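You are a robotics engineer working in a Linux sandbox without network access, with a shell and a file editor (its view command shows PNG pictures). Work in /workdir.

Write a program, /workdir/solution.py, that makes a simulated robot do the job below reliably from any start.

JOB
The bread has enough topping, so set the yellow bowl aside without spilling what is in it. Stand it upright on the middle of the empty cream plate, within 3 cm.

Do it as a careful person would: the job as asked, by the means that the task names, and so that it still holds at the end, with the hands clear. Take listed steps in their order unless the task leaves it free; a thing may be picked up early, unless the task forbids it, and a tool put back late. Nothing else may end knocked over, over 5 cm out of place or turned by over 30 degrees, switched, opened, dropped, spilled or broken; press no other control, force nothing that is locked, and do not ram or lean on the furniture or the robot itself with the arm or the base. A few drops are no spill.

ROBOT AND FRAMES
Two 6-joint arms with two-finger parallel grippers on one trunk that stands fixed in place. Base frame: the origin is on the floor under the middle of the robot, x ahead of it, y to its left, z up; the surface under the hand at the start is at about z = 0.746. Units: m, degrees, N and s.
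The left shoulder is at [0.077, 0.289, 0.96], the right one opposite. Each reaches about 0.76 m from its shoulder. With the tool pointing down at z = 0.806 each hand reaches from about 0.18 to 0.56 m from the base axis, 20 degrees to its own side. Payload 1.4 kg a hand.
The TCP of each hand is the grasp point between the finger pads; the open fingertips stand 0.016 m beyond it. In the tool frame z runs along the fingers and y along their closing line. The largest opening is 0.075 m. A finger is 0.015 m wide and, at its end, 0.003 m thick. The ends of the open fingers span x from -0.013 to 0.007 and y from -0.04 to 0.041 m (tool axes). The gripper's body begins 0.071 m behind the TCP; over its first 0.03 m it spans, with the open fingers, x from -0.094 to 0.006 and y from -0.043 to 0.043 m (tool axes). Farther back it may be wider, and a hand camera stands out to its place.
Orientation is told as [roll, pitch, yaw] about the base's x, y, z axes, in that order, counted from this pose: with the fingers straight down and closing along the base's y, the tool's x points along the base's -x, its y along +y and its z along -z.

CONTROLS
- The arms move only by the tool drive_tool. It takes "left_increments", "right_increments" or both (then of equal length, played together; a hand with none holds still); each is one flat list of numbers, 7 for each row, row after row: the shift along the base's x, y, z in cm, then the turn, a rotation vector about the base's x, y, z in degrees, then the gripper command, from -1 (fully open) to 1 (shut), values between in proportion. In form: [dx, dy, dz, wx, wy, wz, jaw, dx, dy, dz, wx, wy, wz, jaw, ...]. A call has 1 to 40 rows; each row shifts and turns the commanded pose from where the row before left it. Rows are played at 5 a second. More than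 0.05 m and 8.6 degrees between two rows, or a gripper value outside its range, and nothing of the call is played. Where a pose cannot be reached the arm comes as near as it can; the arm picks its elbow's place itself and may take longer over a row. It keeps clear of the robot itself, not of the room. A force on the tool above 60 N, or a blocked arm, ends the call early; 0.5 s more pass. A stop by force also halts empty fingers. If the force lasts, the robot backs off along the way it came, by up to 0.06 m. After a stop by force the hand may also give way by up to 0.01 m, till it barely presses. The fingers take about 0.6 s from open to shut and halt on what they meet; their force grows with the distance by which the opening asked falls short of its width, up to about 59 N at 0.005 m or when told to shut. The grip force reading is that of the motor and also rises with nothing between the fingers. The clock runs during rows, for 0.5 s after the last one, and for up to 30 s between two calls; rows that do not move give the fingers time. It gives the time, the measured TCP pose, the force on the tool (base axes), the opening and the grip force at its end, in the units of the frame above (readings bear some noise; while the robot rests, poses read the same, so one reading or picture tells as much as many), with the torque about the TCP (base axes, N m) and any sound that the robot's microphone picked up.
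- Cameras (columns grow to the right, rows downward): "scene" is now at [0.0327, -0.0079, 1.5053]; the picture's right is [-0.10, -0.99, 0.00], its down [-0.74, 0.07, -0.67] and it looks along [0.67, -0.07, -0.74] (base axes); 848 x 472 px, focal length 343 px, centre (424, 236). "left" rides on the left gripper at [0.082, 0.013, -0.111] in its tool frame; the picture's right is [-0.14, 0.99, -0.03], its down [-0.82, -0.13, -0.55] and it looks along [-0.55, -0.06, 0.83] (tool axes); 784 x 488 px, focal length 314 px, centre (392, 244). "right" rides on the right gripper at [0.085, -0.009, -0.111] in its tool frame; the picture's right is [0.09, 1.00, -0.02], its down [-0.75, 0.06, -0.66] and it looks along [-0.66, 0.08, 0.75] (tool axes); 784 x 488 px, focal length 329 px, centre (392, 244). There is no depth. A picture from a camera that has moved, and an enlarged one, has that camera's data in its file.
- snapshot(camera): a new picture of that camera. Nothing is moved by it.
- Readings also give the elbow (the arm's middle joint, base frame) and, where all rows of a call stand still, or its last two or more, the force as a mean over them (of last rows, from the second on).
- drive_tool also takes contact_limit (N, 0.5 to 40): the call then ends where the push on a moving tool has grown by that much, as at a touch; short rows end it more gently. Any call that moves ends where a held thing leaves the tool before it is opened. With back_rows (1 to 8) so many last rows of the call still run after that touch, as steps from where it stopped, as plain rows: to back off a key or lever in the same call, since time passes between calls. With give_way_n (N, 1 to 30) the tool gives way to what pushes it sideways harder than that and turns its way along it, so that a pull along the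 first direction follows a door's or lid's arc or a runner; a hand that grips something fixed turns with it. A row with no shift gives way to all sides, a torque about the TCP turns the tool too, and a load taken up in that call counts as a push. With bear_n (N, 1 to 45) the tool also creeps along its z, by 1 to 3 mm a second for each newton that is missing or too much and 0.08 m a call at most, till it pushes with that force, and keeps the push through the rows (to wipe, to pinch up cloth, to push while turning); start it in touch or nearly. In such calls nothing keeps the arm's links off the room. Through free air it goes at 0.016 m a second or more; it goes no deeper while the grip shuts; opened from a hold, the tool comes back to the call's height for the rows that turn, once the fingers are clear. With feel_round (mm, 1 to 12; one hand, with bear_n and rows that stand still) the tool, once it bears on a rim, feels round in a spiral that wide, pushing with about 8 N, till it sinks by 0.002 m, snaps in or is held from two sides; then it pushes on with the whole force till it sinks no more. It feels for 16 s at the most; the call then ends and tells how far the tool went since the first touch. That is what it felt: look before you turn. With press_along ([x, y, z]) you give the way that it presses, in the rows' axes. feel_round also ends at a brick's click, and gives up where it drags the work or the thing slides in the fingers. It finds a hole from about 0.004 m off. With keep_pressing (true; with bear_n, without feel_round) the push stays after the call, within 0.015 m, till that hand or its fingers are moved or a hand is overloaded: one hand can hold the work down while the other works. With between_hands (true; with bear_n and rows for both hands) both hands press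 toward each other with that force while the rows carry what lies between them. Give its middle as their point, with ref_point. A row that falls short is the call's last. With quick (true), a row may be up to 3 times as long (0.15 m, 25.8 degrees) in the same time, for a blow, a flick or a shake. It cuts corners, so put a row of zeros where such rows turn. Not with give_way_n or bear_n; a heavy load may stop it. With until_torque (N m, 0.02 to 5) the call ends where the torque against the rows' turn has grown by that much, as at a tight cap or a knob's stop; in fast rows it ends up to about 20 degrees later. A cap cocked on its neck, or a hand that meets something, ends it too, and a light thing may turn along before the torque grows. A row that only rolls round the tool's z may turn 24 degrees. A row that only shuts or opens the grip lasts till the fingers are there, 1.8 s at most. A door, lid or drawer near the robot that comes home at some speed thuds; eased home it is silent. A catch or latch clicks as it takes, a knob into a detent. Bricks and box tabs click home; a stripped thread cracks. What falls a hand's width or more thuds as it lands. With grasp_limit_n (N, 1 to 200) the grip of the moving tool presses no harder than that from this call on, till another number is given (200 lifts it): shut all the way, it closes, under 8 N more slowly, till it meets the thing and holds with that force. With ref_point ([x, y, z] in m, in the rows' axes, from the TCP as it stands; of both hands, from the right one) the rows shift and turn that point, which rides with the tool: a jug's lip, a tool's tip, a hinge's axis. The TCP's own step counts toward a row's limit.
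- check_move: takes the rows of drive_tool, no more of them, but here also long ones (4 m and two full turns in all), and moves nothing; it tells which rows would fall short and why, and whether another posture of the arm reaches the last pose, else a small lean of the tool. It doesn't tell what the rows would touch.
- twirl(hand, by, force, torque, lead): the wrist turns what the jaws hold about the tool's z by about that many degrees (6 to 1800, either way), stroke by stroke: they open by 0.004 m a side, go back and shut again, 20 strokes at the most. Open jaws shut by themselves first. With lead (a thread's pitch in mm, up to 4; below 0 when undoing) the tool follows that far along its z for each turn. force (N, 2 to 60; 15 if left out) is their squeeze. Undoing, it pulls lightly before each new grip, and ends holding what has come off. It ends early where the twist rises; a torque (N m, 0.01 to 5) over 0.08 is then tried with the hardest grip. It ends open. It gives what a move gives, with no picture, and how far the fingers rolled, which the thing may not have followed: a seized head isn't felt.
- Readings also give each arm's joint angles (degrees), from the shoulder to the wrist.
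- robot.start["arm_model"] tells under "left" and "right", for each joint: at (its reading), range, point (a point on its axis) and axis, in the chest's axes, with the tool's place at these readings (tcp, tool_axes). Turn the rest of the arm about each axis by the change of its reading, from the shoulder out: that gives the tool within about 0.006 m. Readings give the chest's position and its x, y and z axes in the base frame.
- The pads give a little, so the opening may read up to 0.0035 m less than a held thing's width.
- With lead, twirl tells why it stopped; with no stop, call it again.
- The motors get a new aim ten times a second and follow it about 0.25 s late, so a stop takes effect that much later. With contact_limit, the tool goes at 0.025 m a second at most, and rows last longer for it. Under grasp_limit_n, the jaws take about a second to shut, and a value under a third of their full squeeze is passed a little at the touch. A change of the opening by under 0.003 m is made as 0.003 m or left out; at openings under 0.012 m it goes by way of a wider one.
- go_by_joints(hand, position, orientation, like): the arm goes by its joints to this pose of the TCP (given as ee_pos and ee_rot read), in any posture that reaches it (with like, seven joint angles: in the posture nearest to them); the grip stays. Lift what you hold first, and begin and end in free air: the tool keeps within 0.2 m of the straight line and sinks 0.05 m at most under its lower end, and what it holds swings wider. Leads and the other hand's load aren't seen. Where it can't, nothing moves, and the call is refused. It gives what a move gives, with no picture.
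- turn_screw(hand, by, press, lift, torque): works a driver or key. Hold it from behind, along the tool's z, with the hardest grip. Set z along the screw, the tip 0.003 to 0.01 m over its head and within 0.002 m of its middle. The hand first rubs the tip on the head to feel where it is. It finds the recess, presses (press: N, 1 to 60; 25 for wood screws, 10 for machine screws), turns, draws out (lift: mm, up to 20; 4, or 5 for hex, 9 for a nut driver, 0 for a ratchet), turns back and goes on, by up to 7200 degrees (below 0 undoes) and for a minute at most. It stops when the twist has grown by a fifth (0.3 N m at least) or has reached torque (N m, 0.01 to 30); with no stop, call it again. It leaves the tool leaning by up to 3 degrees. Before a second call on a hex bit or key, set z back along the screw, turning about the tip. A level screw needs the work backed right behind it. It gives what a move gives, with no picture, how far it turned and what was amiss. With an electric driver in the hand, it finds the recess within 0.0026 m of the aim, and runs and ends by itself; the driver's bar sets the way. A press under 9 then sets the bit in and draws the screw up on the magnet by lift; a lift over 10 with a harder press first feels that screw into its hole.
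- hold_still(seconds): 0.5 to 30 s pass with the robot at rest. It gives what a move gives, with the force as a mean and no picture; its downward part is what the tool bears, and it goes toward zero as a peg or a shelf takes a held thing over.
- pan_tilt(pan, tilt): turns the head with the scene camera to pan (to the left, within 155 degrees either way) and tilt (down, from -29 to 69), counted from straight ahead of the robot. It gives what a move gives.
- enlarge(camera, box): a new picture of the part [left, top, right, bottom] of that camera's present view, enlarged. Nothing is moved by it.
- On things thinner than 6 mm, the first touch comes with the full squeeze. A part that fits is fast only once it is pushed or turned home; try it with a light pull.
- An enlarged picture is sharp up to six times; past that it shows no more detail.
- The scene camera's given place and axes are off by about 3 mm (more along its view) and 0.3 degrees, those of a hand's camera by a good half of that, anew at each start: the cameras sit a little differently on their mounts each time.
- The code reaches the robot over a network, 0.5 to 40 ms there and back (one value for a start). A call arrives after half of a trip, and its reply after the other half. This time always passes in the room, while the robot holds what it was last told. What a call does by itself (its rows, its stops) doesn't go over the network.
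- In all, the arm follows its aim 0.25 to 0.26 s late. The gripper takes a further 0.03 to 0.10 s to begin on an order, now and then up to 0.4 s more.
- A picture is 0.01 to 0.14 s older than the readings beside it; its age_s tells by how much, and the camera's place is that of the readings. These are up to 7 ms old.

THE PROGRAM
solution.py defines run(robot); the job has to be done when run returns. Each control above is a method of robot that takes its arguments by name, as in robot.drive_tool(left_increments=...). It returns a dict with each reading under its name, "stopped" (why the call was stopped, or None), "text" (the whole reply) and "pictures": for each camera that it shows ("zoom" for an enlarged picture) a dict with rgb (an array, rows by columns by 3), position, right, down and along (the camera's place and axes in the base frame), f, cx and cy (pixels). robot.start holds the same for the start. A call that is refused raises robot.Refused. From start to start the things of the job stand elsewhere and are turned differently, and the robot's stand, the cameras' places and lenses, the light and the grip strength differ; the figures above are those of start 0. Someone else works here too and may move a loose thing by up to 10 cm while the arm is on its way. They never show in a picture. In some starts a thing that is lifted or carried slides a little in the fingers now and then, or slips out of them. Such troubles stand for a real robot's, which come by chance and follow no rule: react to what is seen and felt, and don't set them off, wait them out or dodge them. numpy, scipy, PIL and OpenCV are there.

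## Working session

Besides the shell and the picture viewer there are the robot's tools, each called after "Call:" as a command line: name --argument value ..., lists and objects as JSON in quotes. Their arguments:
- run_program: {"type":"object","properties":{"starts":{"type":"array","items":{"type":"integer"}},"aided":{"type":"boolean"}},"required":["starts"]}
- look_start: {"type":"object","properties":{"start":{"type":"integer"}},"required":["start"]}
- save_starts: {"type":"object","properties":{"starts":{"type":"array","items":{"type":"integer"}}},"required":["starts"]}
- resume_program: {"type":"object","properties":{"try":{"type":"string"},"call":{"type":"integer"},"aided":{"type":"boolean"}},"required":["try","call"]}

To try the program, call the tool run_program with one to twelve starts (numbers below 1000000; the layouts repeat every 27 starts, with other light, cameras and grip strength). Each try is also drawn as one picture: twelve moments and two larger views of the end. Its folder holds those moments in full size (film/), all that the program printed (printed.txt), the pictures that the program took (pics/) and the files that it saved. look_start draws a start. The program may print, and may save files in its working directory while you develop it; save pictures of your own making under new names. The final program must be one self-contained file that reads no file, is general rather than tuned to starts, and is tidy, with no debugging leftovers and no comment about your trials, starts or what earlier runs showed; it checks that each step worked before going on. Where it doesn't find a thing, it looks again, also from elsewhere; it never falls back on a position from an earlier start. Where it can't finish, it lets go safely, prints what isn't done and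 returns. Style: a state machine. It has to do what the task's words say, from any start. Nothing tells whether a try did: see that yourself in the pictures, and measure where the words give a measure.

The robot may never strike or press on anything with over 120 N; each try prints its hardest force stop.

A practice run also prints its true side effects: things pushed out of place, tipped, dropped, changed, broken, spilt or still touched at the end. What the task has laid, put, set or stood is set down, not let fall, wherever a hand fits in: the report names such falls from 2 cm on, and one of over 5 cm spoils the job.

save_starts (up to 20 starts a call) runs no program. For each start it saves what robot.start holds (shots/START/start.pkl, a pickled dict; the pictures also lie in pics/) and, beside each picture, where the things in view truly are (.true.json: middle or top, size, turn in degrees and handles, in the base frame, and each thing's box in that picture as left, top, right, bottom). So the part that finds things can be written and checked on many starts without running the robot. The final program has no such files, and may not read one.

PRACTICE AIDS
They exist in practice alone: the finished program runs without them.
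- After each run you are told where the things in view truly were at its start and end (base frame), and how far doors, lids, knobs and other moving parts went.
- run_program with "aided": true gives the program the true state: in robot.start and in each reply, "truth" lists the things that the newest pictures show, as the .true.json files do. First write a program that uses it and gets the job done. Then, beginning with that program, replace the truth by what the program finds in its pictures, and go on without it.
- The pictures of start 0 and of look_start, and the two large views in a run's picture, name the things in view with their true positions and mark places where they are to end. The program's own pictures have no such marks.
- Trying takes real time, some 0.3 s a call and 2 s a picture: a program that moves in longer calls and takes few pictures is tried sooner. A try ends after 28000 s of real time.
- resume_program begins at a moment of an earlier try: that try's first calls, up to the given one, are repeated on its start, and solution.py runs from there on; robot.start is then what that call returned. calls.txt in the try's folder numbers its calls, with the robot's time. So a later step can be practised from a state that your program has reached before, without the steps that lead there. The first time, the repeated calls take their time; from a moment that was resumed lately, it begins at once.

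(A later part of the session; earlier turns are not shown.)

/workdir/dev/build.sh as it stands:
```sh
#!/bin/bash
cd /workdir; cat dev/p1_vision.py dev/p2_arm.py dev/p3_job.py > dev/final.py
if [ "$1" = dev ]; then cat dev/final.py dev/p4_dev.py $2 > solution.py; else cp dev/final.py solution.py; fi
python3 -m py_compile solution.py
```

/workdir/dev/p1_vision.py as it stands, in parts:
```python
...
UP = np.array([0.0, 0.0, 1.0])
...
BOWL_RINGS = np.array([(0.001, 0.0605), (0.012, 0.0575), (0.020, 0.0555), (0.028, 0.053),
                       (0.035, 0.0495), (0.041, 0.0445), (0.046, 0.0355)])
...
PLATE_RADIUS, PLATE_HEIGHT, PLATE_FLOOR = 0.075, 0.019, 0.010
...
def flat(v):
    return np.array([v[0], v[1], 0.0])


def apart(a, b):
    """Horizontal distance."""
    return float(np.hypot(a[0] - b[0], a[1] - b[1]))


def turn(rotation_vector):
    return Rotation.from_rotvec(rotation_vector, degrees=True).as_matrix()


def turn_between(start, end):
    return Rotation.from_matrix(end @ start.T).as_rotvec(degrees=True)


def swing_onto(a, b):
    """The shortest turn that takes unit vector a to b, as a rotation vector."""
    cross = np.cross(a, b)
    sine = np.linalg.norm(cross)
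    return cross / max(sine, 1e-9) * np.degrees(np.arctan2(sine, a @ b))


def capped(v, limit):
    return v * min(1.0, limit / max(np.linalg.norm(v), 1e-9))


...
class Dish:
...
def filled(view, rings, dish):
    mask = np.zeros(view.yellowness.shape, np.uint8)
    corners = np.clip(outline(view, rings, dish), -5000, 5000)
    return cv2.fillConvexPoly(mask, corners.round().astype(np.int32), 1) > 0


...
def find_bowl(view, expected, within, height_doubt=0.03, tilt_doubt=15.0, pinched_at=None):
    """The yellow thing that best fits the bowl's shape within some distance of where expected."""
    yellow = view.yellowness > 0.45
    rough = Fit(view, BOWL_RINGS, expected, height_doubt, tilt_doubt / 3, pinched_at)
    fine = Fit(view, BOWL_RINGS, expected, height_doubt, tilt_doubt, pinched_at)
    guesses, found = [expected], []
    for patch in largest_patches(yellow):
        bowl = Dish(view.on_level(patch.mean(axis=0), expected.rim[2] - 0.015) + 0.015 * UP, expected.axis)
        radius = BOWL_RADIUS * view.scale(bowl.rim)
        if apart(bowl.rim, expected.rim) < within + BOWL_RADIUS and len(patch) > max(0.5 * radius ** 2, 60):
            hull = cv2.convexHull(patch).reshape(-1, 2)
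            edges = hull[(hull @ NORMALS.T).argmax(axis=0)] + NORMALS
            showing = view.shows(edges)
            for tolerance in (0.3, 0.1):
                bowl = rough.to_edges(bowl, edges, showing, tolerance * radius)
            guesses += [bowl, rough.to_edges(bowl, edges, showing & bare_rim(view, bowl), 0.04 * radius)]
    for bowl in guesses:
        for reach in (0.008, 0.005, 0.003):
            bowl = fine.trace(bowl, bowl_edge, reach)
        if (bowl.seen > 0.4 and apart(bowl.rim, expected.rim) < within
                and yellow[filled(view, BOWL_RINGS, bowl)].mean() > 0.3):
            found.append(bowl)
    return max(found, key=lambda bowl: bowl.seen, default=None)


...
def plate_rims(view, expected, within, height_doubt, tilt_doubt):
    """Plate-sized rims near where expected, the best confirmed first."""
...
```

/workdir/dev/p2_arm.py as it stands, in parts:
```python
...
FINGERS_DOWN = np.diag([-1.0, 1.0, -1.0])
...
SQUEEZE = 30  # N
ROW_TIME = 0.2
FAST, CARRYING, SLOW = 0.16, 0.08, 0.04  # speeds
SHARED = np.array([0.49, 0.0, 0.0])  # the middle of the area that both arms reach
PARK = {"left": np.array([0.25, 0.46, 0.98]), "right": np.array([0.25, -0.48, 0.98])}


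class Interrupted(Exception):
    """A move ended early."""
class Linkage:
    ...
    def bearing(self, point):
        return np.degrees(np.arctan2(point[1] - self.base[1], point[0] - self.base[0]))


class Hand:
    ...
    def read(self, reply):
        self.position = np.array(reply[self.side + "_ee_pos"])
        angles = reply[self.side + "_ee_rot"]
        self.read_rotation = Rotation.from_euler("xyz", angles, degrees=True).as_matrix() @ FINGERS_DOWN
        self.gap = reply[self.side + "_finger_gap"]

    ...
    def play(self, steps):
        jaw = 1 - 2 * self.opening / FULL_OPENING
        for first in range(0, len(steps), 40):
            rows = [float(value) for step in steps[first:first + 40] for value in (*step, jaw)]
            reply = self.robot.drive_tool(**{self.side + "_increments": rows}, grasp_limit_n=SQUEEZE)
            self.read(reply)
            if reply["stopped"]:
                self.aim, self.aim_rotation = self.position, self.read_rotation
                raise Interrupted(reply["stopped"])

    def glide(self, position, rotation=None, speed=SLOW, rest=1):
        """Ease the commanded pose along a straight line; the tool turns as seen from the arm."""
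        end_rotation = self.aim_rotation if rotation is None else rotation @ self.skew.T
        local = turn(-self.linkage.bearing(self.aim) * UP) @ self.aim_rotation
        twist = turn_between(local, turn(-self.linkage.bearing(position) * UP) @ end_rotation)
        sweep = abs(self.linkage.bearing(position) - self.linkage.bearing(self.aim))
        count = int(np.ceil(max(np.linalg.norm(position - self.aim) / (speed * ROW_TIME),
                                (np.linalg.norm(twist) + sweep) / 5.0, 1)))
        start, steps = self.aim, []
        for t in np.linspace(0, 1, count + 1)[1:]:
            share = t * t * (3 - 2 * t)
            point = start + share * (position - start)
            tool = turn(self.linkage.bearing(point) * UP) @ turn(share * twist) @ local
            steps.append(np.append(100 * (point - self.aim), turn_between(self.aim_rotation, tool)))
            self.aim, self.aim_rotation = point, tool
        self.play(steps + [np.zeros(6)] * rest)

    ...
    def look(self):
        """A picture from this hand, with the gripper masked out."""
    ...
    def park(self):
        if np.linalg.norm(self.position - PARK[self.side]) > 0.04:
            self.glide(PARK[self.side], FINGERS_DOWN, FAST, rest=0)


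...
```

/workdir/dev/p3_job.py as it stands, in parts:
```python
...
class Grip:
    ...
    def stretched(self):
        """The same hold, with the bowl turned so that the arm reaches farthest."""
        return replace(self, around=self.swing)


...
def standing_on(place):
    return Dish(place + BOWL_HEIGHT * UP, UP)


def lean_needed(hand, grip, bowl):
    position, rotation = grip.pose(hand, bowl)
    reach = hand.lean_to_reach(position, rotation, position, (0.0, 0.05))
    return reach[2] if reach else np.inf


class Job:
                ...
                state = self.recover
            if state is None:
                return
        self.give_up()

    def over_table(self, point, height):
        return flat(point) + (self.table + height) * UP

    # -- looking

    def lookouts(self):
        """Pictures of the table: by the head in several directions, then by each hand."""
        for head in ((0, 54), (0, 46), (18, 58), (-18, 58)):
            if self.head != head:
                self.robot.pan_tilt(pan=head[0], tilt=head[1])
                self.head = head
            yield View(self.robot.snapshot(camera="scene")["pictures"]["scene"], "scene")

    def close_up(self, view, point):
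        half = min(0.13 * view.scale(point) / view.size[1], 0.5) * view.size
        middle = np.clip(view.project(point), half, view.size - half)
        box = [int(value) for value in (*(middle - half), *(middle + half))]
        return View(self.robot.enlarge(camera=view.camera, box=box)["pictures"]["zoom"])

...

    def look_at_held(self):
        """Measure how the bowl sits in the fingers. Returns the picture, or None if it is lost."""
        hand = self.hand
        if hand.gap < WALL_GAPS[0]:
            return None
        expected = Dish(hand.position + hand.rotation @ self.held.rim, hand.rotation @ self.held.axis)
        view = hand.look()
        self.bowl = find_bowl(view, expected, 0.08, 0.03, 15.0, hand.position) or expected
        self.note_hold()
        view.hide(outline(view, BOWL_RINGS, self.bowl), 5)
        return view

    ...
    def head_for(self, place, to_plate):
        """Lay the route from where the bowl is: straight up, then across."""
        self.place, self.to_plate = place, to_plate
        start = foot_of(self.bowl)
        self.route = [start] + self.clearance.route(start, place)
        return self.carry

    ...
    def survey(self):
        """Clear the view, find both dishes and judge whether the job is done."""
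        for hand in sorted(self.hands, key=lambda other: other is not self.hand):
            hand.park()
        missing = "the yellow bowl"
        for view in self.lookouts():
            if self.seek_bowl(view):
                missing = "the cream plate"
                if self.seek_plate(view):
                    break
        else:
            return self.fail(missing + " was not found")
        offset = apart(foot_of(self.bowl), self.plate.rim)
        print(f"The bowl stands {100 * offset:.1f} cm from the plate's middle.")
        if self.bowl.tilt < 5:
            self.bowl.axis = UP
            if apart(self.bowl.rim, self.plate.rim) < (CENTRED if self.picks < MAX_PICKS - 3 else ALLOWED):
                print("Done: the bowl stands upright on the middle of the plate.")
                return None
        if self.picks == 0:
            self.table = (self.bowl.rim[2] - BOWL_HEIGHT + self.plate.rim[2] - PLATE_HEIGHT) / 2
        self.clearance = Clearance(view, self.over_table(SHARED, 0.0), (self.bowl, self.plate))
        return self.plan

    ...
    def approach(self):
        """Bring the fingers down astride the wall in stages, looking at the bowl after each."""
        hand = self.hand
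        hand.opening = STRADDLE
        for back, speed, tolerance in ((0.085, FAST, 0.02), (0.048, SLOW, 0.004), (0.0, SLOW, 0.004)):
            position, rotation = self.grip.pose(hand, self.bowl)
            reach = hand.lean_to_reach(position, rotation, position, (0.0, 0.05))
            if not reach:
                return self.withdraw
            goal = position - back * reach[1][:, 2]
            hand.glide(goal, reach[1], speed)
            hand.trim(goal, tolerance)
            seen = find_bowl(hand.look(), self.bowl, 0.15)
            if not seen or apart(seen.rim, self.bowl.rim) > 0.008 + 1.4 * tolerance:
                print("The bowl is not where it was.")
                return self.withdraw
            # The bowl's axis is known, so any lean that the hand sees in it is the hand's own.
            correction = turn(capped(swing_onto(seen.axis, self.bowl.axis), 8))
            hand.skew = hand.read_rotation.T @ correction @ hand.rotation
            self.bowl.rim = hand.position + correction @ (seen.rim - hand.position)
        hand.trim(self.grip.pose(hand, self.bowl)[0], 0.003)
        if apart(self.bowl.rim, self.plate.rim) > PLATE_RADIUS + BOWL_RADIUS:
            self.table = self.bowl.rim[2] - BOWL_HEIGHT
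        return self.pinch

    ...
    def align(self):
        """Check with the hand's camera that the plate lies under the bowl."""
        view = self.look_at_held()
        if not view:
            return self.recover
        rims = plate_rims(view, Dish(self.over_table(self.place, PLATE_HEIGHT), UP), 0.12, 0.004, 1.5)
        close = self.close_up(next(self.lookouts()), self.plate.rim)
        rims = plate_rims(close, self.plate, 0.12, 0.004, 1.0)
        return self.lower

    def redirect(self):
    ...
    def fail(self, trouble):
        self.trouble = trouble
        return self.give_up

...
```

```bash
cd /workdir && head -45 runs/024_start1/log.txt | cut -c1-200; echo; cat runs/024_start0/log.txt | cut -c1-170
```

```text
SURVEY
  #1 5.6 l n25 p [250, 458, 980] lag [0, -2, 0] F [-3, -2, -2] gap 0.0751 0.1 q [103, 75, 90, -34] 
  #2 6.9 r n4 p [250, -479, 976] lag [0, 1, -4] F [0, 2, -2] gap 0.0751 0.1 q [100, 75, 91, -37] 
  #3 pan_tilt {'pan': 0, 'tilt': 54}
  #4 snapshot scene |  bowl [433, -141, 776] t0 y-28.0 | plate [545, 195, 761] t0 y9.0
      find_bowl [438, -142, 794] t5.6 s0.82/1.00
  #5 enlarge scene |  bowl [433, -141, 776] t0 y-28.0 | plate [545, 195, 761] t0 y9.0
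      find_bowl [433, -143, 804] t1.2 s0.98/1.00
      plate_rims [549, 196, 766] t1.1 s0.98/1.00
  #6 enlarge scene |  bowl [433, -141, 776] t0 y-28.0 | plate [545, 195, 761] t0 y9.0
      plate_rims [544, 193, 775] t0.3 s1.00/1.00 ; [544, 193, 775] t0.4 s1.00/1.00
PLAN
   PLAN left Grip(side=1, around=15, swing=15) place [544, 193, 765] True table 0.7551 heap [5, -22, 0]
APPROACH
RECOVER
  #8 12.4 l n4 p [250, 459, 979] lag [-137, 543, 110] F [-2, -2, -1] gap 0.0313 0.1 q [103, 75, 90, -34] 
WITHDRAW
SURVEY
  #9 snapshot scene |  bowl [433, -141, 776] t0 y-28.0 | plate [545, 195, 761] t0 y9.0
      find_bowl [436, -141, 799] t7.0 s0.81/1.00
  #10 enlarge scene |  bowl [433, -141, 776] t0 y-28.0 | plate [545, 195, 761] t0 y9.0
      find_bowl [432, -143, 804] t1.2 s0.97/1.00
      plate_rims [544, 194, 772] t1.7 s0.98/1.00
  #11 enlarge scene |  bowl [433, -141, 776] t0 y-28.0 | plate [545, 195, 761] t0 y9.0
      plate_rims [543, 193, 776] t0.3 s1.00/1.00
PLAN
   PLAN left Grip(side=1, around=15, swing=15) place [543, 193, 765] True table 0.7551 heap [1, -27, 0]
APPROACH
  #12 14.6 l n2 p [250, 459, 979] lag [-137, 543, 110] F [-1, 0, -1] gap 0.0313 0.1 q [103, 75, 90, -34] 
  #13 16.1 l n5 p [256, 437, 974] lag [-136, 544, 110] F [3, 2, 2] gap 0.0313 0.0 q [105, 74, 90, -30] 
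  #14 17.1 l n2 p [256, 437, 974] lag [-136, 544, 110] F [2, 1, 2] gap 0.0313 0.0 q [105, 74, 90, -30] 
  #15 18.0 l n2 p [256, 437, 974] lag [-136, 544, 110] F [2, 2, 1] gap 0.0313 0.0 q [105, 74, 90, -30] 
  #16 snapshot left |  bowl [433, -141, 776] t0 y-28.0 | plate [545, 195, 761] t0 y9.0
      find_bowl None
   SKEW [0. 0. 0.] table 0.7551
WITHDRAW
SURVEY
  #17 snapshot scene |  bowl [433, -141, 776] t0 y-28.0 | plate [545, 195, 761] t0 y9.0
      find_bowl [436, -141, 798] t6.9 s0.81/1.00
  #18 enlarge scene |  bowl [433, -141, 776] t0 y-28.0 | plate [545, 195, 761] t0 y9.0
      find_bowl [432, -143, 804] t1.0 s0.98/1.00
      plate_rims [544, 194, 772] t1.9 s0.99/1.00
  #19 enlarge scene |  bowl [433, -141, 776] t0 y-28.0 | plate [545, 195, 761] t0 y9.0
      plate_rims [543, 193, 776] t0.3 s1.00/1.00
PLAN

SURVEY
  #1 6.8 l n31 p [250, 459, 980] lag [0, -1, 0] F [-2, -3, -2] gap 0.075 0.1 q [102, 75, 90, -34] 
  #2 13.3 r n30 p [248, -477, 981] lag [-2, 3, 1] F [-2, 3, -1] gap 0.075 0.0 q [100, 76, 90, -37] 
  #3 pan_tilt {'pan': 0, 'tilt': 54}
  #4 snapshot scene |  bowl [645, -184, 771] t0 y133.0 | plate [603, 14, 756] t0 y-97.0
      find_bowl [653, -186, 792] t8.9 s0.81/1.00
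  #5 enlarge scene |  bowl [645, -184, 771] t0 y133.0 | plate [603, 14, 756] t0 y-97.0
      find_bowl [644, -184, 800] t1.9 s0.89/1.00
      plate_rims [606, 14, 759] t3.2 s0.89/1.00
  #6 enlarge scene |  bowl [645, -184, 771] t0 y133.0 | plate [603, 14, 756] t0 y-97.0
      plate_rims [600, 15, 771] t1.0 s0.94/1.00 ; [600, 14, 772] t0.5 s0.93/1.00
PLAN
   PLAN right Grip(side=1, around=15, swing=22) place [600, 15, 761] True table 0.751 heap [1, 26, 0]
APPROACH
  #7 26.5 r n37 p [566, -187, 867] lag [-1, -1, 5] F [-5, -2, 0] gap 0.0313 0.0 q [67, 51, 109, 77] 
  #8 snapshot right |  bowl [645, -184, 771] t0 y133.0 | plate [603, 14, 756] t0 y-97.0
      find_bowl [648, -184, 797] t1.4 s0.79/0.94
  #9 28.8 r n7 p [579, -190, 829] lag [-3, 4, 4] F [-6, -2, 0] gap 0.0313 0.0 q [65, 47, 110, 77] 
  #10 29.8 r n2 p [582, -194, 826] lag [-3, 4, 4] F [-7, 0, 1] gap 0.0313 0.1 q [65, 47, 110, 76] 
  #11 snapshot right |  bowl [645, -184, 771] t0 y133.0 | plate [603, 14, 756] t0 y-97.0
      chips same 14/14
      find_bowl [648, -184, 798] t0.9 s0.77/0.93
  #12 32.1 r n7 p [597, -207, 789] lag [-2, 2, 5] F [-6, -1, 1] gap 0.0313 0.1 q [62, 43, 109, 75] 
  #13 33.0 r n2 p [598, -210, 783] lag [-2, 1, 4] F [-7, 0, 1] gap 0.0313 0.0 q [62, 42, 109, 74] 
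  #14 snapshot right |  bowl [645, -184, 771] t0 y133.0 | plate [603, 14, 756] t0 y-97.0
      chips same 12/14
      find_bowl [648, -177, 796] t25.3 s0.66/0.98
  #15 34.4 r n2 p [600, -205, 784] lag [0, -2, 5] F [-6, -1, 1] gap 0.0313 0.1 q [62, 42, 109, 75] 
  #16 35.3 r n2 p [599, -201, 784] lag [1, -1, 6] F [-2, 0, 1] gap 0.0313 0.0 q [62, 42, 109, 75] 
   SKEW [-4.  -6.7  0.2] table 0.7478
PINCH
  #17 36.2 r n1 p [599, -201, 783] lag [1, -1, 5] F [-5, -1, 0] gap 0.0214 0.1 q [62, 42, 109, 75] 
  #18 37.0 r n1 p [599, -201, 783] lag [0, -1, 5] F [-6, -2, 0] gap 0.0126 0.1 q [61, 43, 109, 75] 
  #19 38.7 r n4 p [600, -200, 783] lag [2, -1, 5] F [-6, -2, 1] gap 0.0044 32.3 q [61, 42, 109, 75] 
  #20 snapshot right |  bowl [649, -181, 771] t1 y135.0 | plate [603, 14, 756] t0 y-97.0
      chips same 12/14
      find_bowl [648, -175, 803] t8.7 s0.62/0.68
   HELD [-3, 58, -5] [-0.35  0.23 -0.91] depth 18.5
CARRY
  #21 41.0 r n7 p [601, -203, 822] lag [-2, 1, 0] F [-6, -1, 0] gap 0.0044 32.5 q [44, 60, 102, 74] 
  #22 snapshot right |  bowl [648, -180, 808] t8 y135.0 | plate [603, 14, 756] t0 y-97.0
      chips same 9/14
      find_bowl [652, -181, 838] t1.0 s0.59/0.68
   HELD [-3, 58, -3] [-0.35  0.21 -0.91] depth 15.8
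CARRY
  #23 43.3 r n7 p [584, -122, 826] lag [0, -2, 2] F [-8, -2, -1] gap 0.0044 32.2 q [36, 64, 100, 66] 
  #24 44.3 r n2 p [586, -122, 825] lag [2, -2, 7] F [-1, -1, 2] gap 0.0044 31.9 q [36, 64, 100, 66] 
  #25 45.2 r n2 p [584, -122, 816] lag [2, -2, 4] F [0, 0, 0] gap 0.0044 32.5 q [38, 62, 100, 66] 
  #26 snapshot right |  bowl [623, -89, 800] t8 y151.0 | plate [603, 14, 756] t0 y-97.0
      chips same 10/14
      find_bowl [627, -86, 830] t1.3 s0.66/0.68
   HELD [-3, 58, -1] [-0.35  0.19 -0.92] depth 13.3
CARRY
  #27 47.5 r n7 p [558, -34, 812] lag [-2, -4, -12] F [7, 4, -1] gap 0.0044 32.0 q [45, 54, 100, 66] 
  #28 snapshot right |  bowl [591, 5, 798] t6 y161.0 | plate [603, 14, 756] t0 y-97.0
      chips same 14/14
      find_bowl [593, 8, 831] t4.9 s0.62/0.68
   HELD [-3, 58, -2] [-0.34  0.2  -0.92] depth 14.5
ALIGN
  #29 snapshot right |  bowl [591, 5, 798] t6 y161.0 | plate [603, 14, 756] t0 y-97.0
      chips same 14/14
      find_bowl [593, 8, 831] t4.9 s0.62/0.68
      plate_rims [613, 16, 770] t5.3 s0.43/0.51 ; [613, 17, 769] t4.0 s0.39/0.49
  #30 snapshot scene |  bowl [591, 5, 798] t6 y161.0 | plate [603, 14, 756] t0 y-97.0
  #31 enlarge scene |  bowl [591, 5, 798] t6 y161.0 | plate [603, 14, 756] t0 y-97.0
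      plate_rims [603, 16, 766] t1.3 s0.60/1.00
   HELD [-3, 58, -2] [-0.34  0.2  -0.92] depth 14.5
LOWER
  #32 49.9 r n4 p [560, -32, 804] lag [-1, -2, 0] F [-6, -3, -1] gap 0.0044 32.4 q [37, 58, 99, 66] 
  #33 snapshot right |  bowl [594, 8, 790] t7 y161.0 | plate [603, 14, 756] t0 y-97.0
      chips same 13/14
      find_bowl [596, 11, 822] t3.1 s0.59/0.68
  #34 51.1 r n1 p [564, -30, 802] lag [0, -3, 2] F [-13, -7, 0] gap 0.0044 32.2 q [34, 59, 99, 66] 
   HELD [-3, 58, -3] [-0.34  0.21 -0.92] depth 15.6
TOUCH_DOWN
  #35 51.9 r n1 p [563, -30, 799] lag [0, -3, 1] F [-6, -4, 0] gap 0.0044 32.4 q [34, 59, 99, 66] 
  #36 52.6 r n1 p [565, -29, 799] lag [1, -2, 4] F [-1, -2, 1] gap 0.0044 31.9 q [34, 59, 99, 66] 
  #37 53.3 r n1 p [566, -28, 798] lag [2, -2, 6] F [2, 1, 1] gap 0.0044 32.0 q [35, 58, 99, 66] 
  #38 54.1 r n1 p [568, -27, 797] lag [5, 0, 8] F [2, 0, 2] gap 0.0044 31.9 q [35, 57, 99, 66] 
  #39 54.8 r n1 p [571, -26, 796] lag [7, 1, 11] F [9, 4, 2] gap 0.0044 31.6 q [36, 56, 99, 66] 
  #40 55.5 r n1 p [567, -27, 797] lag [4, -1, 4] F [-8, -4, 0] gap 0.0044 32.1 q [35, 57, 99, 66] 
   HELD [-3, 58, -3] [-0.34  0.21 -0.92] depth 15.6
RELEASE
  #41 57.1 r n2 p [568, -28, 797] lag [4, -1, 4] F [4, 1, 0] gap 0.0134 0.1 q [35, 57, 100, 66] 
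  #42 58.2 r n2 p [568, -28, 797] lag [4, -1, 4] F [-3, -2, 0] gap 0.0214 0.1 q [35, 57, 100, 66] 
  #43 59.4 r n2 p [568, -28, 797] lag [4, -1, 4] F [-4, -3, 0] gap 0.0315 0.1 q [35, 57, 100, 66] 
WITHDRAW
  #44 snapshot right |  bowl [602, 14, 781] t0 y160.0 | plate [603, 14, 756] t0 y-97.0
      chips same 11/14
      find_bowl [606, 20, 811] t9.6 s0.73/0.87
  #45 60.8 r n3 p [574, -23, 822] lag [6, 0, 12] F [-2, -1, 2] gap 0.0315 0.2 q [18, 67, 99, 66] 
  #46 62.3 r n4 p [556, -24, 826] lag [0, -2, -9] F [11, 7, -1] gap 0.0315 0.1 q [30, 65, 99, 67] 
  #47 63.2 r n3 p [558, -22, 866] lag [2, -1, -7] F [-5, -3, 1] gap 0.0315 0.0 q [18, 74, 99, 67] 
SURVEY
  #48 71.3 r n38 p [248, -478, 965] lag [-2, 2, -15] F [-3, 3, -2] gap 0.0315 0.0 q [102, 74, 97, -34] 
  #49 snapshot scene |  bowl [602, 14, 781] t0 y161.0 | plate [603, 14, 756] t0 y-97.0
      find_bowl [611, 18, 795] t4.5 s0.86/1.00
  #50 enlarge scene |  bowl [602, 14, 781] t0 y161.0 | plate [603, 14, 756] t0 y-97.0
      find_bowl [603, 16, 809] t1.1 s0.90/1.00
      plate_rims [601, 20, 766] t1.2 s0.39/0.69
  #51 enlarge scene |  bowl [602, 14, 781] t0 y161.0 | plate [603, 14, 756] t0 y-97.0
      plate_rims [599, 15, 772] t0.4 s0.69/0.70
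```

```bash
cd /workdir && python3 dev/rec.py 024_start0:11,14,20,29,31,44
```

```text
(no output)
```

View /tmp/m.png

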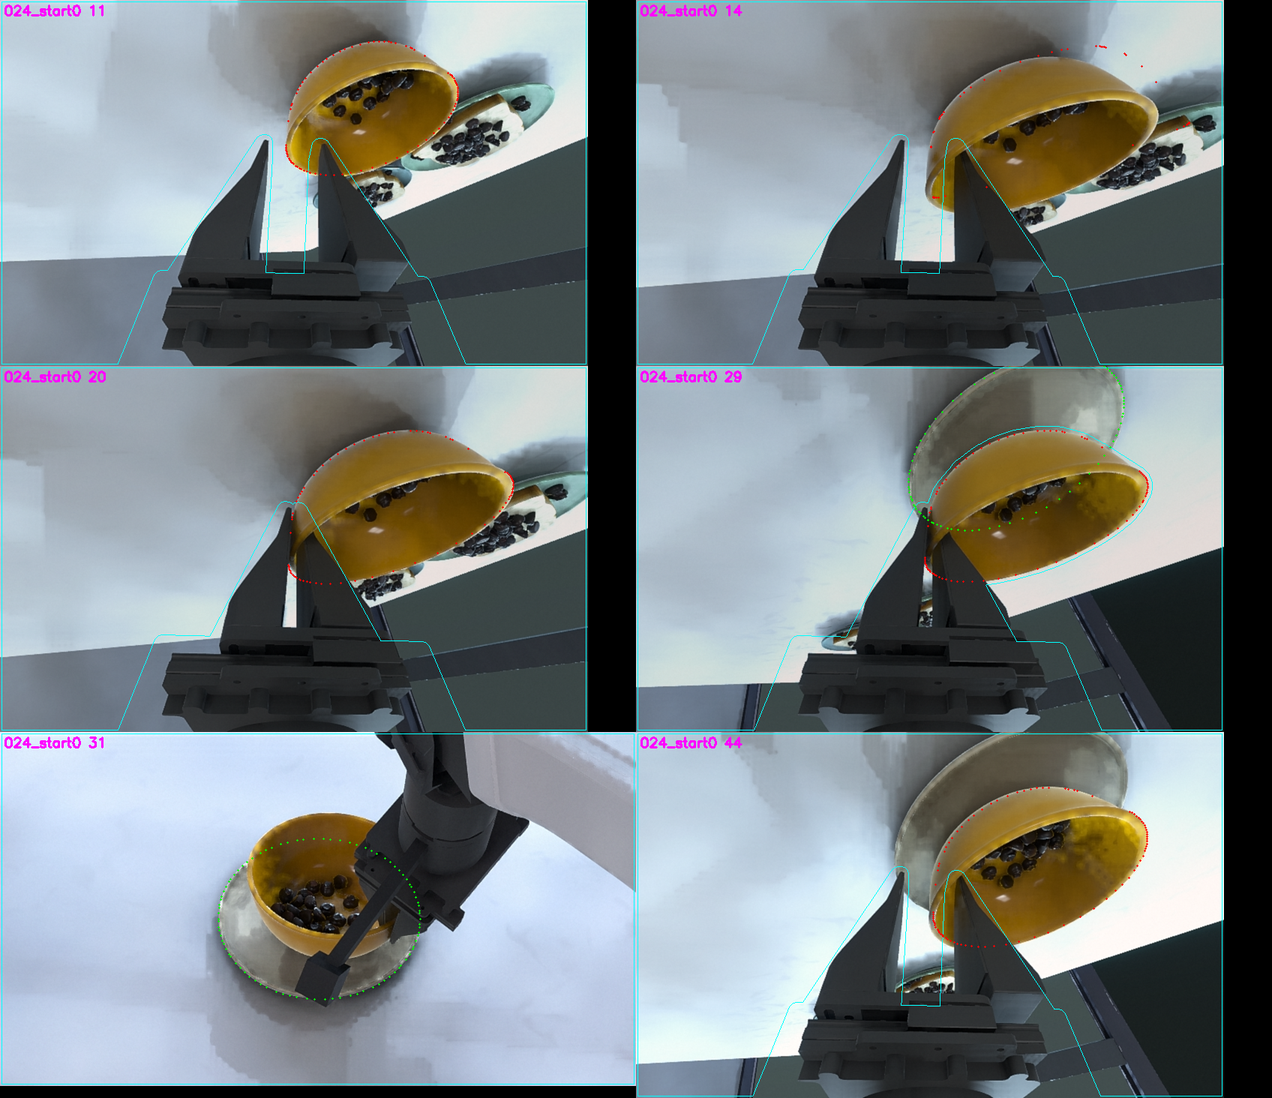

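```bash
cd /workdir && cat dev/dbgfit.py dev/evalbowl.py; python3 dev/dbgfit.py 024_start0:14
```

```text
import sys;sys.path.insert(0,'/workdir/dev')
from rec import *
ims=[]
for spec in sys.argv[1:]:
    d,n=spec.split(':');r=[r for r in load('/workdir/runs/'+d) if r['n']==int(n) and r['fn']=='find_bowl'][0]
    v=view(r);orig=F.Fit.to_edges
    def te(self,dish,edges,valid,tol):
        f=orig(self,dish,edges,valid,tol)
        im=draw(v,[(F.BOWL_RINGS,dish,(0,0,255)),(F.BOWL_RINGS,f,(255,0,0))],'')
        for p in edges[valid]: cv2.circle(im,tuple(int(x) for x in p),2,(0,255,0),-1)
        c=v.project(args(r)[0].rim).astype(int);x0=max(c[0]-200,0);y0=max(c[1]-190,0)
        im=np.ascontiguousarray(im[y0:y0+380,x0:x0+400]);cv2.putText(im,f'tol {tol:.1f} s{f.seen:.2f} t{f.tilt:.0f}',(5,20),0,0.6,(255,0,255),2);ims.append(im);return f
    F.Fit.to_edges=te;F.find_bowl(v,*args(r));F.Fit.to_edges=orig
sheet(ims[:16],4,0.75)
import sys,glob;sys.path.insert(0,'/workdir/dev')
from rec import *
from multiprocessing import Pool
import time
def one(d):
    cv2.setNumThreads(1);out=[]
    for r in load(d):
        if r['fn']=='find_bowl' and 'yellow bowl' in r['truth']:
            v=view(r);t0=time.time();b=F.find_bowl(v,*args(r));t=r['truth']['yellow bowl']
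            kind='hand' if r['cam']!='scene' else ('zoom' if r['pic']['f']>600 else 'wide')
            out.append((d.split('/')[-1],r['n'],kind,r['state'],None if b is None else (b.rim-0.025*b.axis-t['centre'])*1000,None if b is None else b.tilt-t['tilt'],None if b is None else (b.seen,b.showing),time.time()-t0))
    return out
if __name__=='__main__':
    ds=sorted(p[:-8] for pat in sys.argv[1:] for p in glob.glob(f'/workdir/runs/{pat}/rec.pkl'))
    O=sum(Pool().map(one,ds),[])
    for kind in('hand','zoom','wide'):
        o=[x for x in O if x[2]==kind];ok=[x for x in o if x[4] is not None]
        e=np.array([np.linalg.norm(x[4]) for x in ok]);s=np.array([x[6][0]/max(x[6][1],.01) for x in ok])
        print(kind,len(o),'none',len(o)-len(ok),'err pct',np.percentile(e,[50,90,99,100]).round(1),'seen/showing',np.percentile(s,[0,5,50]).round(2),'time',round(np.mean([x[7] for x in o]),2))
        for x in o:
            if x[4] is None or (kind!='wide' and (np.linalg.norm(x[4])>14 or x[6][0]/x[6][1]<0.72)): print('   ',x[0],x[1],x[3],None if x[4] is None else (x[4].round().tolist(),round(x[5],1),np.round(x[6],2).tolist()))
```

View /tmp/m.png

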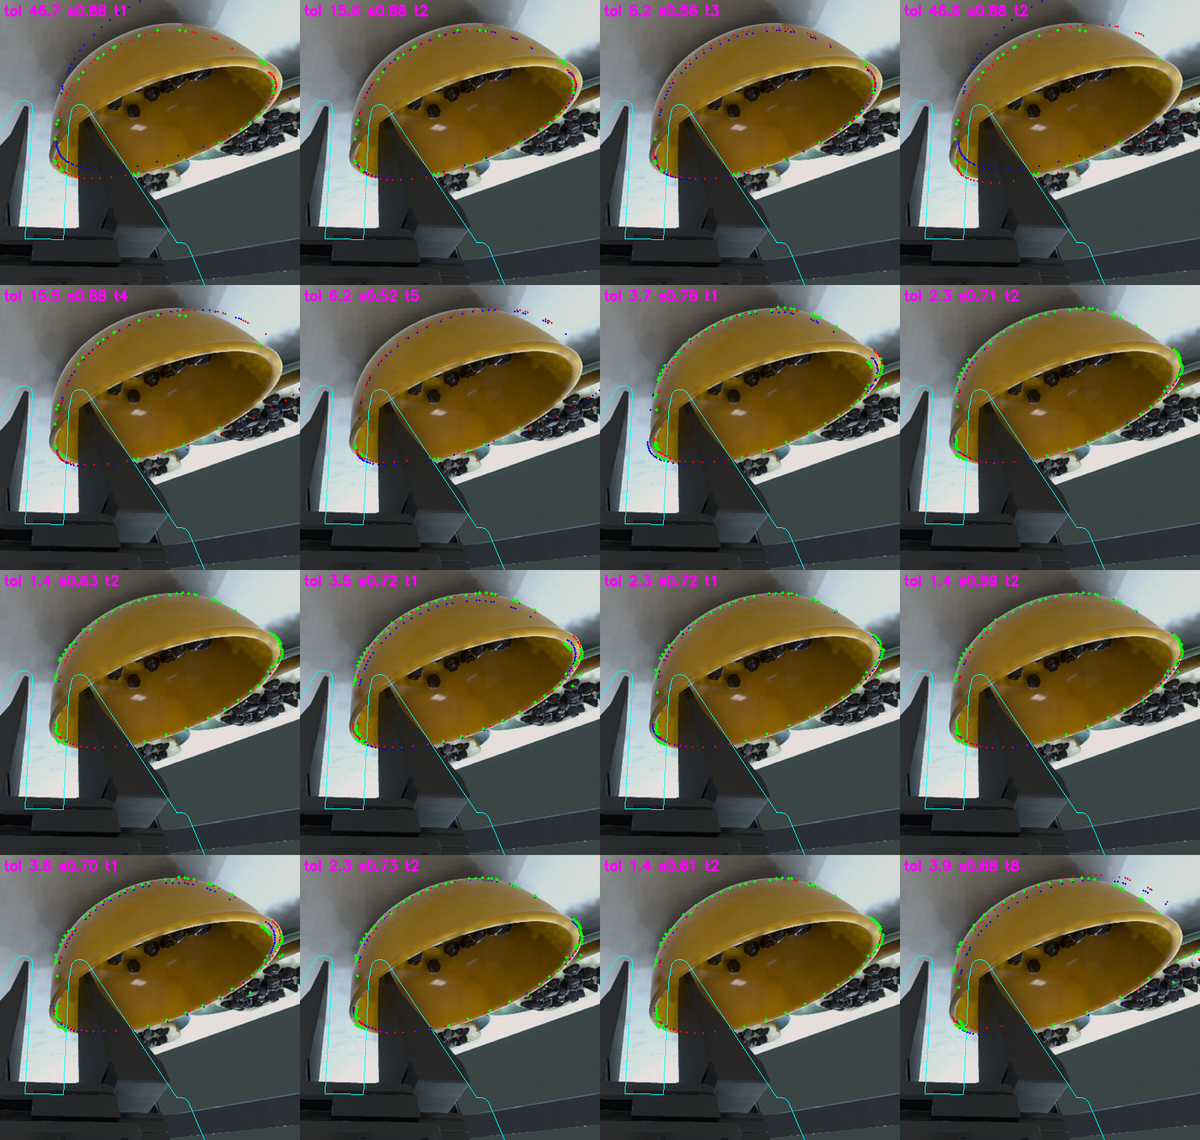

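```bash
cd /workdir && python3 - <<'E'
def sub(p,*pairs):
    s=open(p).read()
    for a,b in pairs:
        assert s.count(a)==1,(p,a,s.count(a))
        s=s.replace(a,b)
    open(p,'w').write(s)
open('dev/ed.py','w').write('''def sub(p,*pairs):
    p='/workdir/dev/'+p;s=open(p).read()
    for a,b in pairs:
        assert s.count(a)==1,(p,a,s.count(a))
        s=s.replace(a,b)
    open(p,'w').write(s)
''')
sub('dev/p1_vision.py',('''        if (bowl.seen > 0.4 and apart(bowl.rim, expected.rim) < within
                and yellow[filled(view, BOWL_RINGS, bowl)].mean() > 0.3):
            found.append(bowl)
    return max(found, key=lambda bowl: bowl.seen, default=None)
''','''        if bowl.seen > 0.4 and apart(bowl.rim, expected.rim) < within:
            colour = yellow[filled(view, BOWL_RINGS, bowl)].mean()
            if colour > 0.3 and bowl.seen * colour > best_score:
                best, best_score = bowl, bowl.seen * colour
    return best
'''),("guesses, found = [expected], []","guesses, best, best_score = [expected], None, 0.0"))
sub('dev/p2_arm.py',('''            rows = [float(value) for step in steps[first:first + 40] for value in (*step, jaw)]
''','''            batch = steps[first:first + 40]
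            rows = [float(value) for step in batch for value in (*step, jaw)]
'''),('''                raise Interrupted(reply["stopped"])
''','''                raise Interrupted(reply["stopped"])
            for step in batch:
                self.aim, self.aim_rotation = self.aim + step[:3] / 100, turn(step[3:]) @ self.aim_rotation
'''),('''        count = int(np.ceil(max(np.linalg.norm(position - self.aim) / (speed * ROW_TIME),
                                (np.linalg.norm(twist) + sweep) / 5.0, 1)))
        start, steps = self.aim, []
        for t in np.linspace(0, 1, count + 1)[1:]:
            share = t * t * (3 - 2 * t)
            point = start + share * (position - start)
            tool = turn(self.linkage.bearing(point) * UP) @ turn(share * twist) @ local
            steps.append(np.append(100 * (point - self.aim), turn_between(self.aim_rotation, tool)))
            self.aim, self.aim_rotation = point, tool
''','''        seconds = max(np.linalg.norm(position - self.aim) / speed, (np.linalg.norm(twist) + sweep) / TURN_RATE)
        count = int(np.clip(np.ceil(seconds / ROW_TIME), 1, 36))
        last_point, last_tool, steps = self.aim, self.aim_rotation, []
        for t in np.linspace(0, 1, count + 1)[1:]:
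            share = t * t * (3 - 2 * t)
            point = self.aim + share * (position - self.aim)
            tool = turn(self.linkage.bearing(point) * UP) @ turn(share * twist) @ local
            step = np.append(100 * (point - last_point), turn_between(last_tool, tool))
            parts = 1 + int(np.linalg.norm(step / ROW_LIMITS))
            steps += [step / parts] * parts
            last_point, last_tool = point, tool
'''),("ROW_TIME = 0.2\n","ROW_TIME = 0.2  # s\nROW_LIMITS = np.repeat([5.0, 8.5], 3)  # cm and degrees\nTURN_RATE = 22  # degrees a second\n"),
("FAST, CARRYING, SLOW = 0.16, 0.08, 0.04  # speeds","FAST, CARRYING, SLOW = 0.13, 0.08, 0.04  # metres a second"),
('''PARK = {"left": np.array([0.25, 0.46, 0.98]), "right": np.array([0.25, -0.48, 0.98])}
''','''PARK = {"left": np.array([0.25, 0.46, 0.98]), "right": np.array([0.25, -0.48, 0.98])}
LOOKOUT = {"left": np.array([0.32, 0.12, 1.0]), "right": np.array([0.32, -0.12, 1.0])}
'''))
sub('dev/p3_job.py',('''["pictures"]["scene"], "scene")
''','''["pictures"]["scene"], "scene")
        for hand in self.hands:
            self.park_hands()
            self.hand = hand
            hand.glide(LOOKOUT[hand.side], FINGERS_DOWN, FAST)
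            yield hand.look()
'''),('''    # -- looking
''','''    def park_hands(self):
        for self.hand in sorted(self.hands, key=lambda hand: hand is not self.hand):
            self.hand.park()

    # -- looking
'''),('''        for hand in sorted(self.hands, key=lambda other: other is not self.hand):
            hand.park()
''','''        self.park_hands()
'''),('''            return self.fail(missing + " was not found")
''','''            return self.fail(missing + " was not found")
        self.park_hands()
'''),('''            seen = find_bowl(hand.look(), self.bowl, 0.15)
            if not seen or apart(seen.rim, self.bowl.rim) > 0.008 + 1.4 * tolerance:
''','''            seen = find_bowl(hand.look(), self.bowl, 0.008 + 1.4 * tolerance)
            if not seen:
'''),("capped(swing_onto(seen.axis, self.bowl.axis), 8)","capped(swing_onto(seen.axis, self.bowl.axis), 8 if back else 1)"),
('''        rims = plate_rims(view, Dish(self.over_table(self.place, PLATE_HEIGHT), UP), 0.12, 0.004, 1.5)
        close = self.close_up(next(self.lookouts()), self.plate.rim)
        rims = plate_rims(close, self.plate, 0.12, 0.004, 1.0)
        return self.lower
''','''        plate = self.plate_nearby(view)
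        plate2 = self.plate_nearby(self.close_up(next(self.lookouts()), self.place))
        plate = plate or plate2
        if plate and apart(plate.rim, self.place) < 0.02:
            self.place = self.place + flat(plate.rim - self.place) / 2
            return self.lower
        print("The plate is not where it was.")
        place = plate and self.over_table(plate.rim, PLATE_FLOOR)
        if plate and lean_needed(self.hand, self.grip.stretched(), standing_on(place)) < 5:
            return self.head_for(place, True)
        return self.redirect
'''),('''    def look_at_held(self):
''','''    def plate_nearby(self, view):
        """The plate, where a good part of its rim shows near the place of the last survey."""
        expected = Dish(self.over_table(self.plate.rim, PLATE_HEIGHT), UP)
        return next((plate for plate in plate_rims(view, expected, 0.12, 0.004, 1.5) if plate.seen > 0.3), None)

    def look_at_held(self):
'''))
E
dev/build.sh dev && python3 dev/evalbowl.py '024*' '007*'; grep -A1 -E "^ALIGN" -A8 runs/024_start5/log.txt | cut -c1-160
```

```text
hand 83 none 15 err pct [ 7.1 10.7 12.9 13.2] seen/showing [0.71 0.82 0.97] time 0.21
    024_start0 14 approach ([8.0, 0.0, 0.0], 1.7, [0.63, 0.89])
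    024_start1 16 approach None
    024_start1 24 approach None
    024_start1 32 approach None
    024_start1 40 approach None
    024_start1 48 approach None
    024_start1 56 approach None
    024_start1 64 approach None
    024_start1 72 approach None
    024_start2 55 approach None
    024_start2 63 approach None
    024_start2 71 approach None
    024_start2 79 approach None
    024_start2 87 approach None
    024_start2 95 approach None
    024_start2 103 approach None
zoom 33 none 0 err pct [3.5 5.4 5.4 5.4] seen/showing [0.82 0.84 0.98] time 0.22
wide 33 none 0 err pct [ 8.2 33.2 44.3 45. ] seen/showing [0.68 0.72 0.81] time 0.19
ALIGN
  #66 snapshot left |  bowl [519, 232, 813] t4 y105.0 | plate [529, 233, 762] t0 y14.0
      chips same 13/13
      find_bowl [523, 232, 827] t0.9 s0.56/0.69
      plate_rims [530, 231, 761] t3.7 s0.53/0.54
  #67 snapshot scene |  bowl [519, 232, 813] t4 y105.0 | plate [529, 233, 762] t0 y14.0
  #68 enlarge scene |  bowl [519, 232, 813] t4 y105.0 | plate [529, 233, 762] t0 y14.0
      plate_rims [528, 232, 777] t1.1 s0.56/1.00
   HELD [-6, 59, 2] [-0.39  0.25 -0.89] depth 15.1
```

Call:
run_program --starts '[1,2,3,6,7,8]' --aided true

```text
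start 1: the program ran to its end; ended at 62 s after 54 calls; force stops 0; side effects: none; picture: runs/025_start1/film.png
truly, at the start (base frame, m): yellow bowl middle [0.433, -0.141, 0.776], turned -28.0 degrees; plate middle [0.545, 0.195, 0.761], turned 9.0 degrees; chocolate chip middle [0.424, -0.179, 0.768], turned -65.0 degrees; chocolate chip middle [0.438, -0.175, 0.774], turned 36.0 degrees; chocolate chip middle [0.426, -0.171, 0.765], turned 43.0 degrees; chocolate chip middle [0.431, -0.176, 0.762], turned -147.0 degrees; chocolate chip middle [0.434, -0.167, 0.77], turned 128.0 degrees; chocolate chip middle [0.419, -0.166, 0.761], turned -124.0 degrees; chocolate chip middle [0.41, -0.16, 0.761], turned 11.0 degrees; chocolate chip middle [0.423, -0.125, 0.761], turned -28.0 degrees; chocolate chip middle [0.445, -0.171, 0.761], turned -108.0 degrees; chocolate chip middle [0.441, -0.125, 0.761], turned -88.0 degrees; chocolate chip middle [0.436, -0.163, 0.76], turned -69.0 degrees; chocolate chip middle [0.411, -0.148, 0.761], turned 37.0 degrees; chocolate chip middle [0.448, -0.161, 0.764], turned -143.0 degrees; chocolate chip middle [0.437, -0.155, 0.761], turned 30.0 degrees
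truly, at the end (base frame, m): yellow bowl middle [0.55, 0.195, 0.787], turned 6.0 degrees; plate middle [0.545, 0.195, 0.761], turned 9.0 degrees; chocolate chip middle [0.533, 0.202, 0.771], turned 5.0 degrees; chocolate chip middle [0.521, 0.188, 0.772], turned 60.0 degrees; pink bowl middle [0.568, 0.655, 0.776], turned -69.0 degrees; chocolate chip middle [0.548, 0.213, 0.771], turned -58.0 degrees; chocolate chip middle [0.536, 0.178, 0.772], turned 62.0 degrees; chocolate chip middle [0.556, 0.2, 0.771], turned 1.0 degrees; chocolate chip middle [0.55, 0.19, 0.771], turned -87.0 degrees
The bowl stands 35.3 cm from the plate's middle.
The bowl stands 0.7 cm from the plate's middle.
Done: the bowl stands upright on the middle of the plate.

start 2: the program ran to its end; ended at 110 s after 92 calls; force stops 0; side effects: none; picture: runs/025_start2/film.png
truly, at the start (base frame, m): yellow bowl middle [0.523, -0.219, 0.766], turned -74.0 degrees; plate middle [0.571, 0.198, 0.751], turned 83.0 degrees; chocolate chip middle [0.531, -0.223, 0.75], turned -78.0 degrees; chocolate chip middle [0.541, -0.214, 0.751], turned -134.0 degrees; chocolate chip middle [0.512, -0.19, 0.752], turned -18.0 degrees; chocolate chip middle [0.528, -0.201, 0.75], turned -74.0 degrees
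truly, at the end (base frame, m): yellow bowl middle [0.576, 0.196, 0.777], turned 38.0 degrees; plate middle [0.577, 0.196, 0.751], turned 83.0 degrees
The bowl stands 41.9 cm from the plate's middle.
The bowl stands 31.6 cm from the plate's middle.
The bowl stands 0.1 cm from the plate's middle.
Done: the bowl stands upright on the middle of the plate.

start 3: the program ran to its end; ended at 119 s after 92 calls; force stops 0; side effects: none; picture: runs/025_start3/film.png
truly, at the start (base frame, m): yellow bowl middle [0.564, -0.134, 0.777], turned -151.0 degrees; plate middle [0.622, 0.206, 0.761], turned -67.0 degrees; chocolate chip middle [0.569, -0.112, 0.762], turned -86.0 degrees
truly, at the end (base frame, m): yellow bowl middle [0.62, 0.203, 0.787], turned -111.0 degrees; plate middle [0.626, 0.205, 0.761], turned -66.0 degrees
The bowl stands 34.5 cm from the plate's middle.
The bowl stands 28.6 cm from the plate's middle.
The bowl stands 0.4 cm from the plate's middle.
Done: the bowl stands upright on the middle of the plate.

start 6: the program ran to its end; ended at 68 s after 52 calls; force stops 0; side effects: none; picture: runs/025_start6/film.png
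truly, at the start (base frame, m): yellow bowl middle [0.535, -0.277, 0.772], turned 151.0 degrees; plate middle [0.599, 0.022, 0.757], turned -177.0 degrees; chocolate chip middle [0.53, -0.242, 0.77], turned -144.0 degrees; chocolate chip middle [0.528, -0.24, 0.76], turned -28.0 degrees; chocolate chip middle [0.544, -0.239, 0.764], turned 114.0 degrees; chocolate chip middle [0.534, -0.251, 0.766], turned -52.0 degrees; chocolate chip middle [0.531, -0.254, 0.756], turned 111.0 degrees; chocolate chip middle [0.545, -0.293, 0.756], turned 151.0 degrees; chocolate chip middle [0.548, -0.251, 0.757], turned 56.0 degrees; chocolate chip middle [0.53, -0.263, 0.757], turned -151.0 degrees
truly, at the end (base frame, m): yellow bowl middle [0.604, 0.023, 0.782], turned 151.0 degrees; plate middle [0.599, 0.022, 0.757], turned -177.0 degrees
The bowl stands 30.5 cm from the plate's middle.
The bowl stands 0.6 cm from the plate's middle.
Done: the bowl stands upright on the middle of the plate.

start 7: the program ran to its end; ended at 118 s after 94 calls; force stops 0; side effects: none; picture: runs/025_start7/film.png
truly, at the start (base frame, m): yellow bowl middle [0.524, -0.278, 0.773], turned -135.0 degrees; plate middle [0.638, 0.091, 0.758], turned 76.0 degrees; chocolate chip middle [0.537, -0.29, 0.758], turned 166.0 degrees; chocolate chip middle [0.512, -0.251, 0.758], turned -95.0 degrees; chocolate chip middle [0.523, -0.255, 0.758], turned -70.0 degrees
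truly, at the end (base frame, m): yellow bowl middle [0.636, 0.092, 0.784], turned 120.0 degrees; plate middle [0.638, 0.091, 0.758], turned 76.0 degrees; pink bowl middle [0.608, 0.584, 0.773], turned -76.0 degrees
The bowl stands 38.5 cm from the plate's middle.
The bowl stands 26.7 cm from the plate's middle.
The bowl stands 0.2 cm from the plate's middle.
Done: the bowl stands upright on the middle of the plate.

start 8: the program ran to its end; ended at 64 s after 52 calls; force stops 0; side effects: none; picture: runs/025_start8/film.png
truly, at the start (base frame, m): yellow bowl middle [0.557, -0.059, 0.777], turned 45.0 degrees; plate middle [0.561, 0.158, 0.761], turned 154.0 degrees; chocolate chip middle [0.537, -0.083, 0.762], turned 101.0 degrees; chocolate chip middle [0.544, -0.046, 0.761], turned -14.0 degrees; chocolate chip middle [0.557, -0.081, 0.761], turned 110.0 degrees; chocolate chip middle [0.558, -0.063, 0.761], turned -44.0 degrees; chocolate chip middle [0.556, -0.05, 0.761], turned 41.0 degrees; chocolate chip middle [0.568, -0.086, 0.762], turned 85.0 degrees; chocolate chip middle [0.571, -0.059, 0.761], turned 103.0 degrees; chocolate chip middle [0.581, -0.065, 0.771], turned -159.0 degrees; chocolate chip middle [0.577, -0.079, 0.761], turned -51.0 degrees; chocolate chip middle [0.572, -0.044, 0.761], turned 6.0 degrees; chocolate chip middle [0.583, -0.074, 0.765], turned 117.0 degrees; chocolate chip middle [0.58, -0.05, 0.764], turned -69.0 degrees; chocolate chip middle [0.591, -0.064, 0.774], turned 109.0 degrees; chocolate chip middle [0.59, -0.078, 0.768], turned 8.0 degrees
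truly, at the end (base frame, m): yellow bowl middle [0.563, 0.161, 0.787], turned 61.0 degrees; plate middle [0.561, 0.158, 0.761], turned 154.0 degrees; pink bowl middle [0.562, 0.672, 0.777], turned -65.0 degrees
The bowl stands 21.7 cm from the plate's middle.
The bowl stands 0.4 cm from the plate's middle.
Done: the bowl stands upright on the middle of the plate.
```

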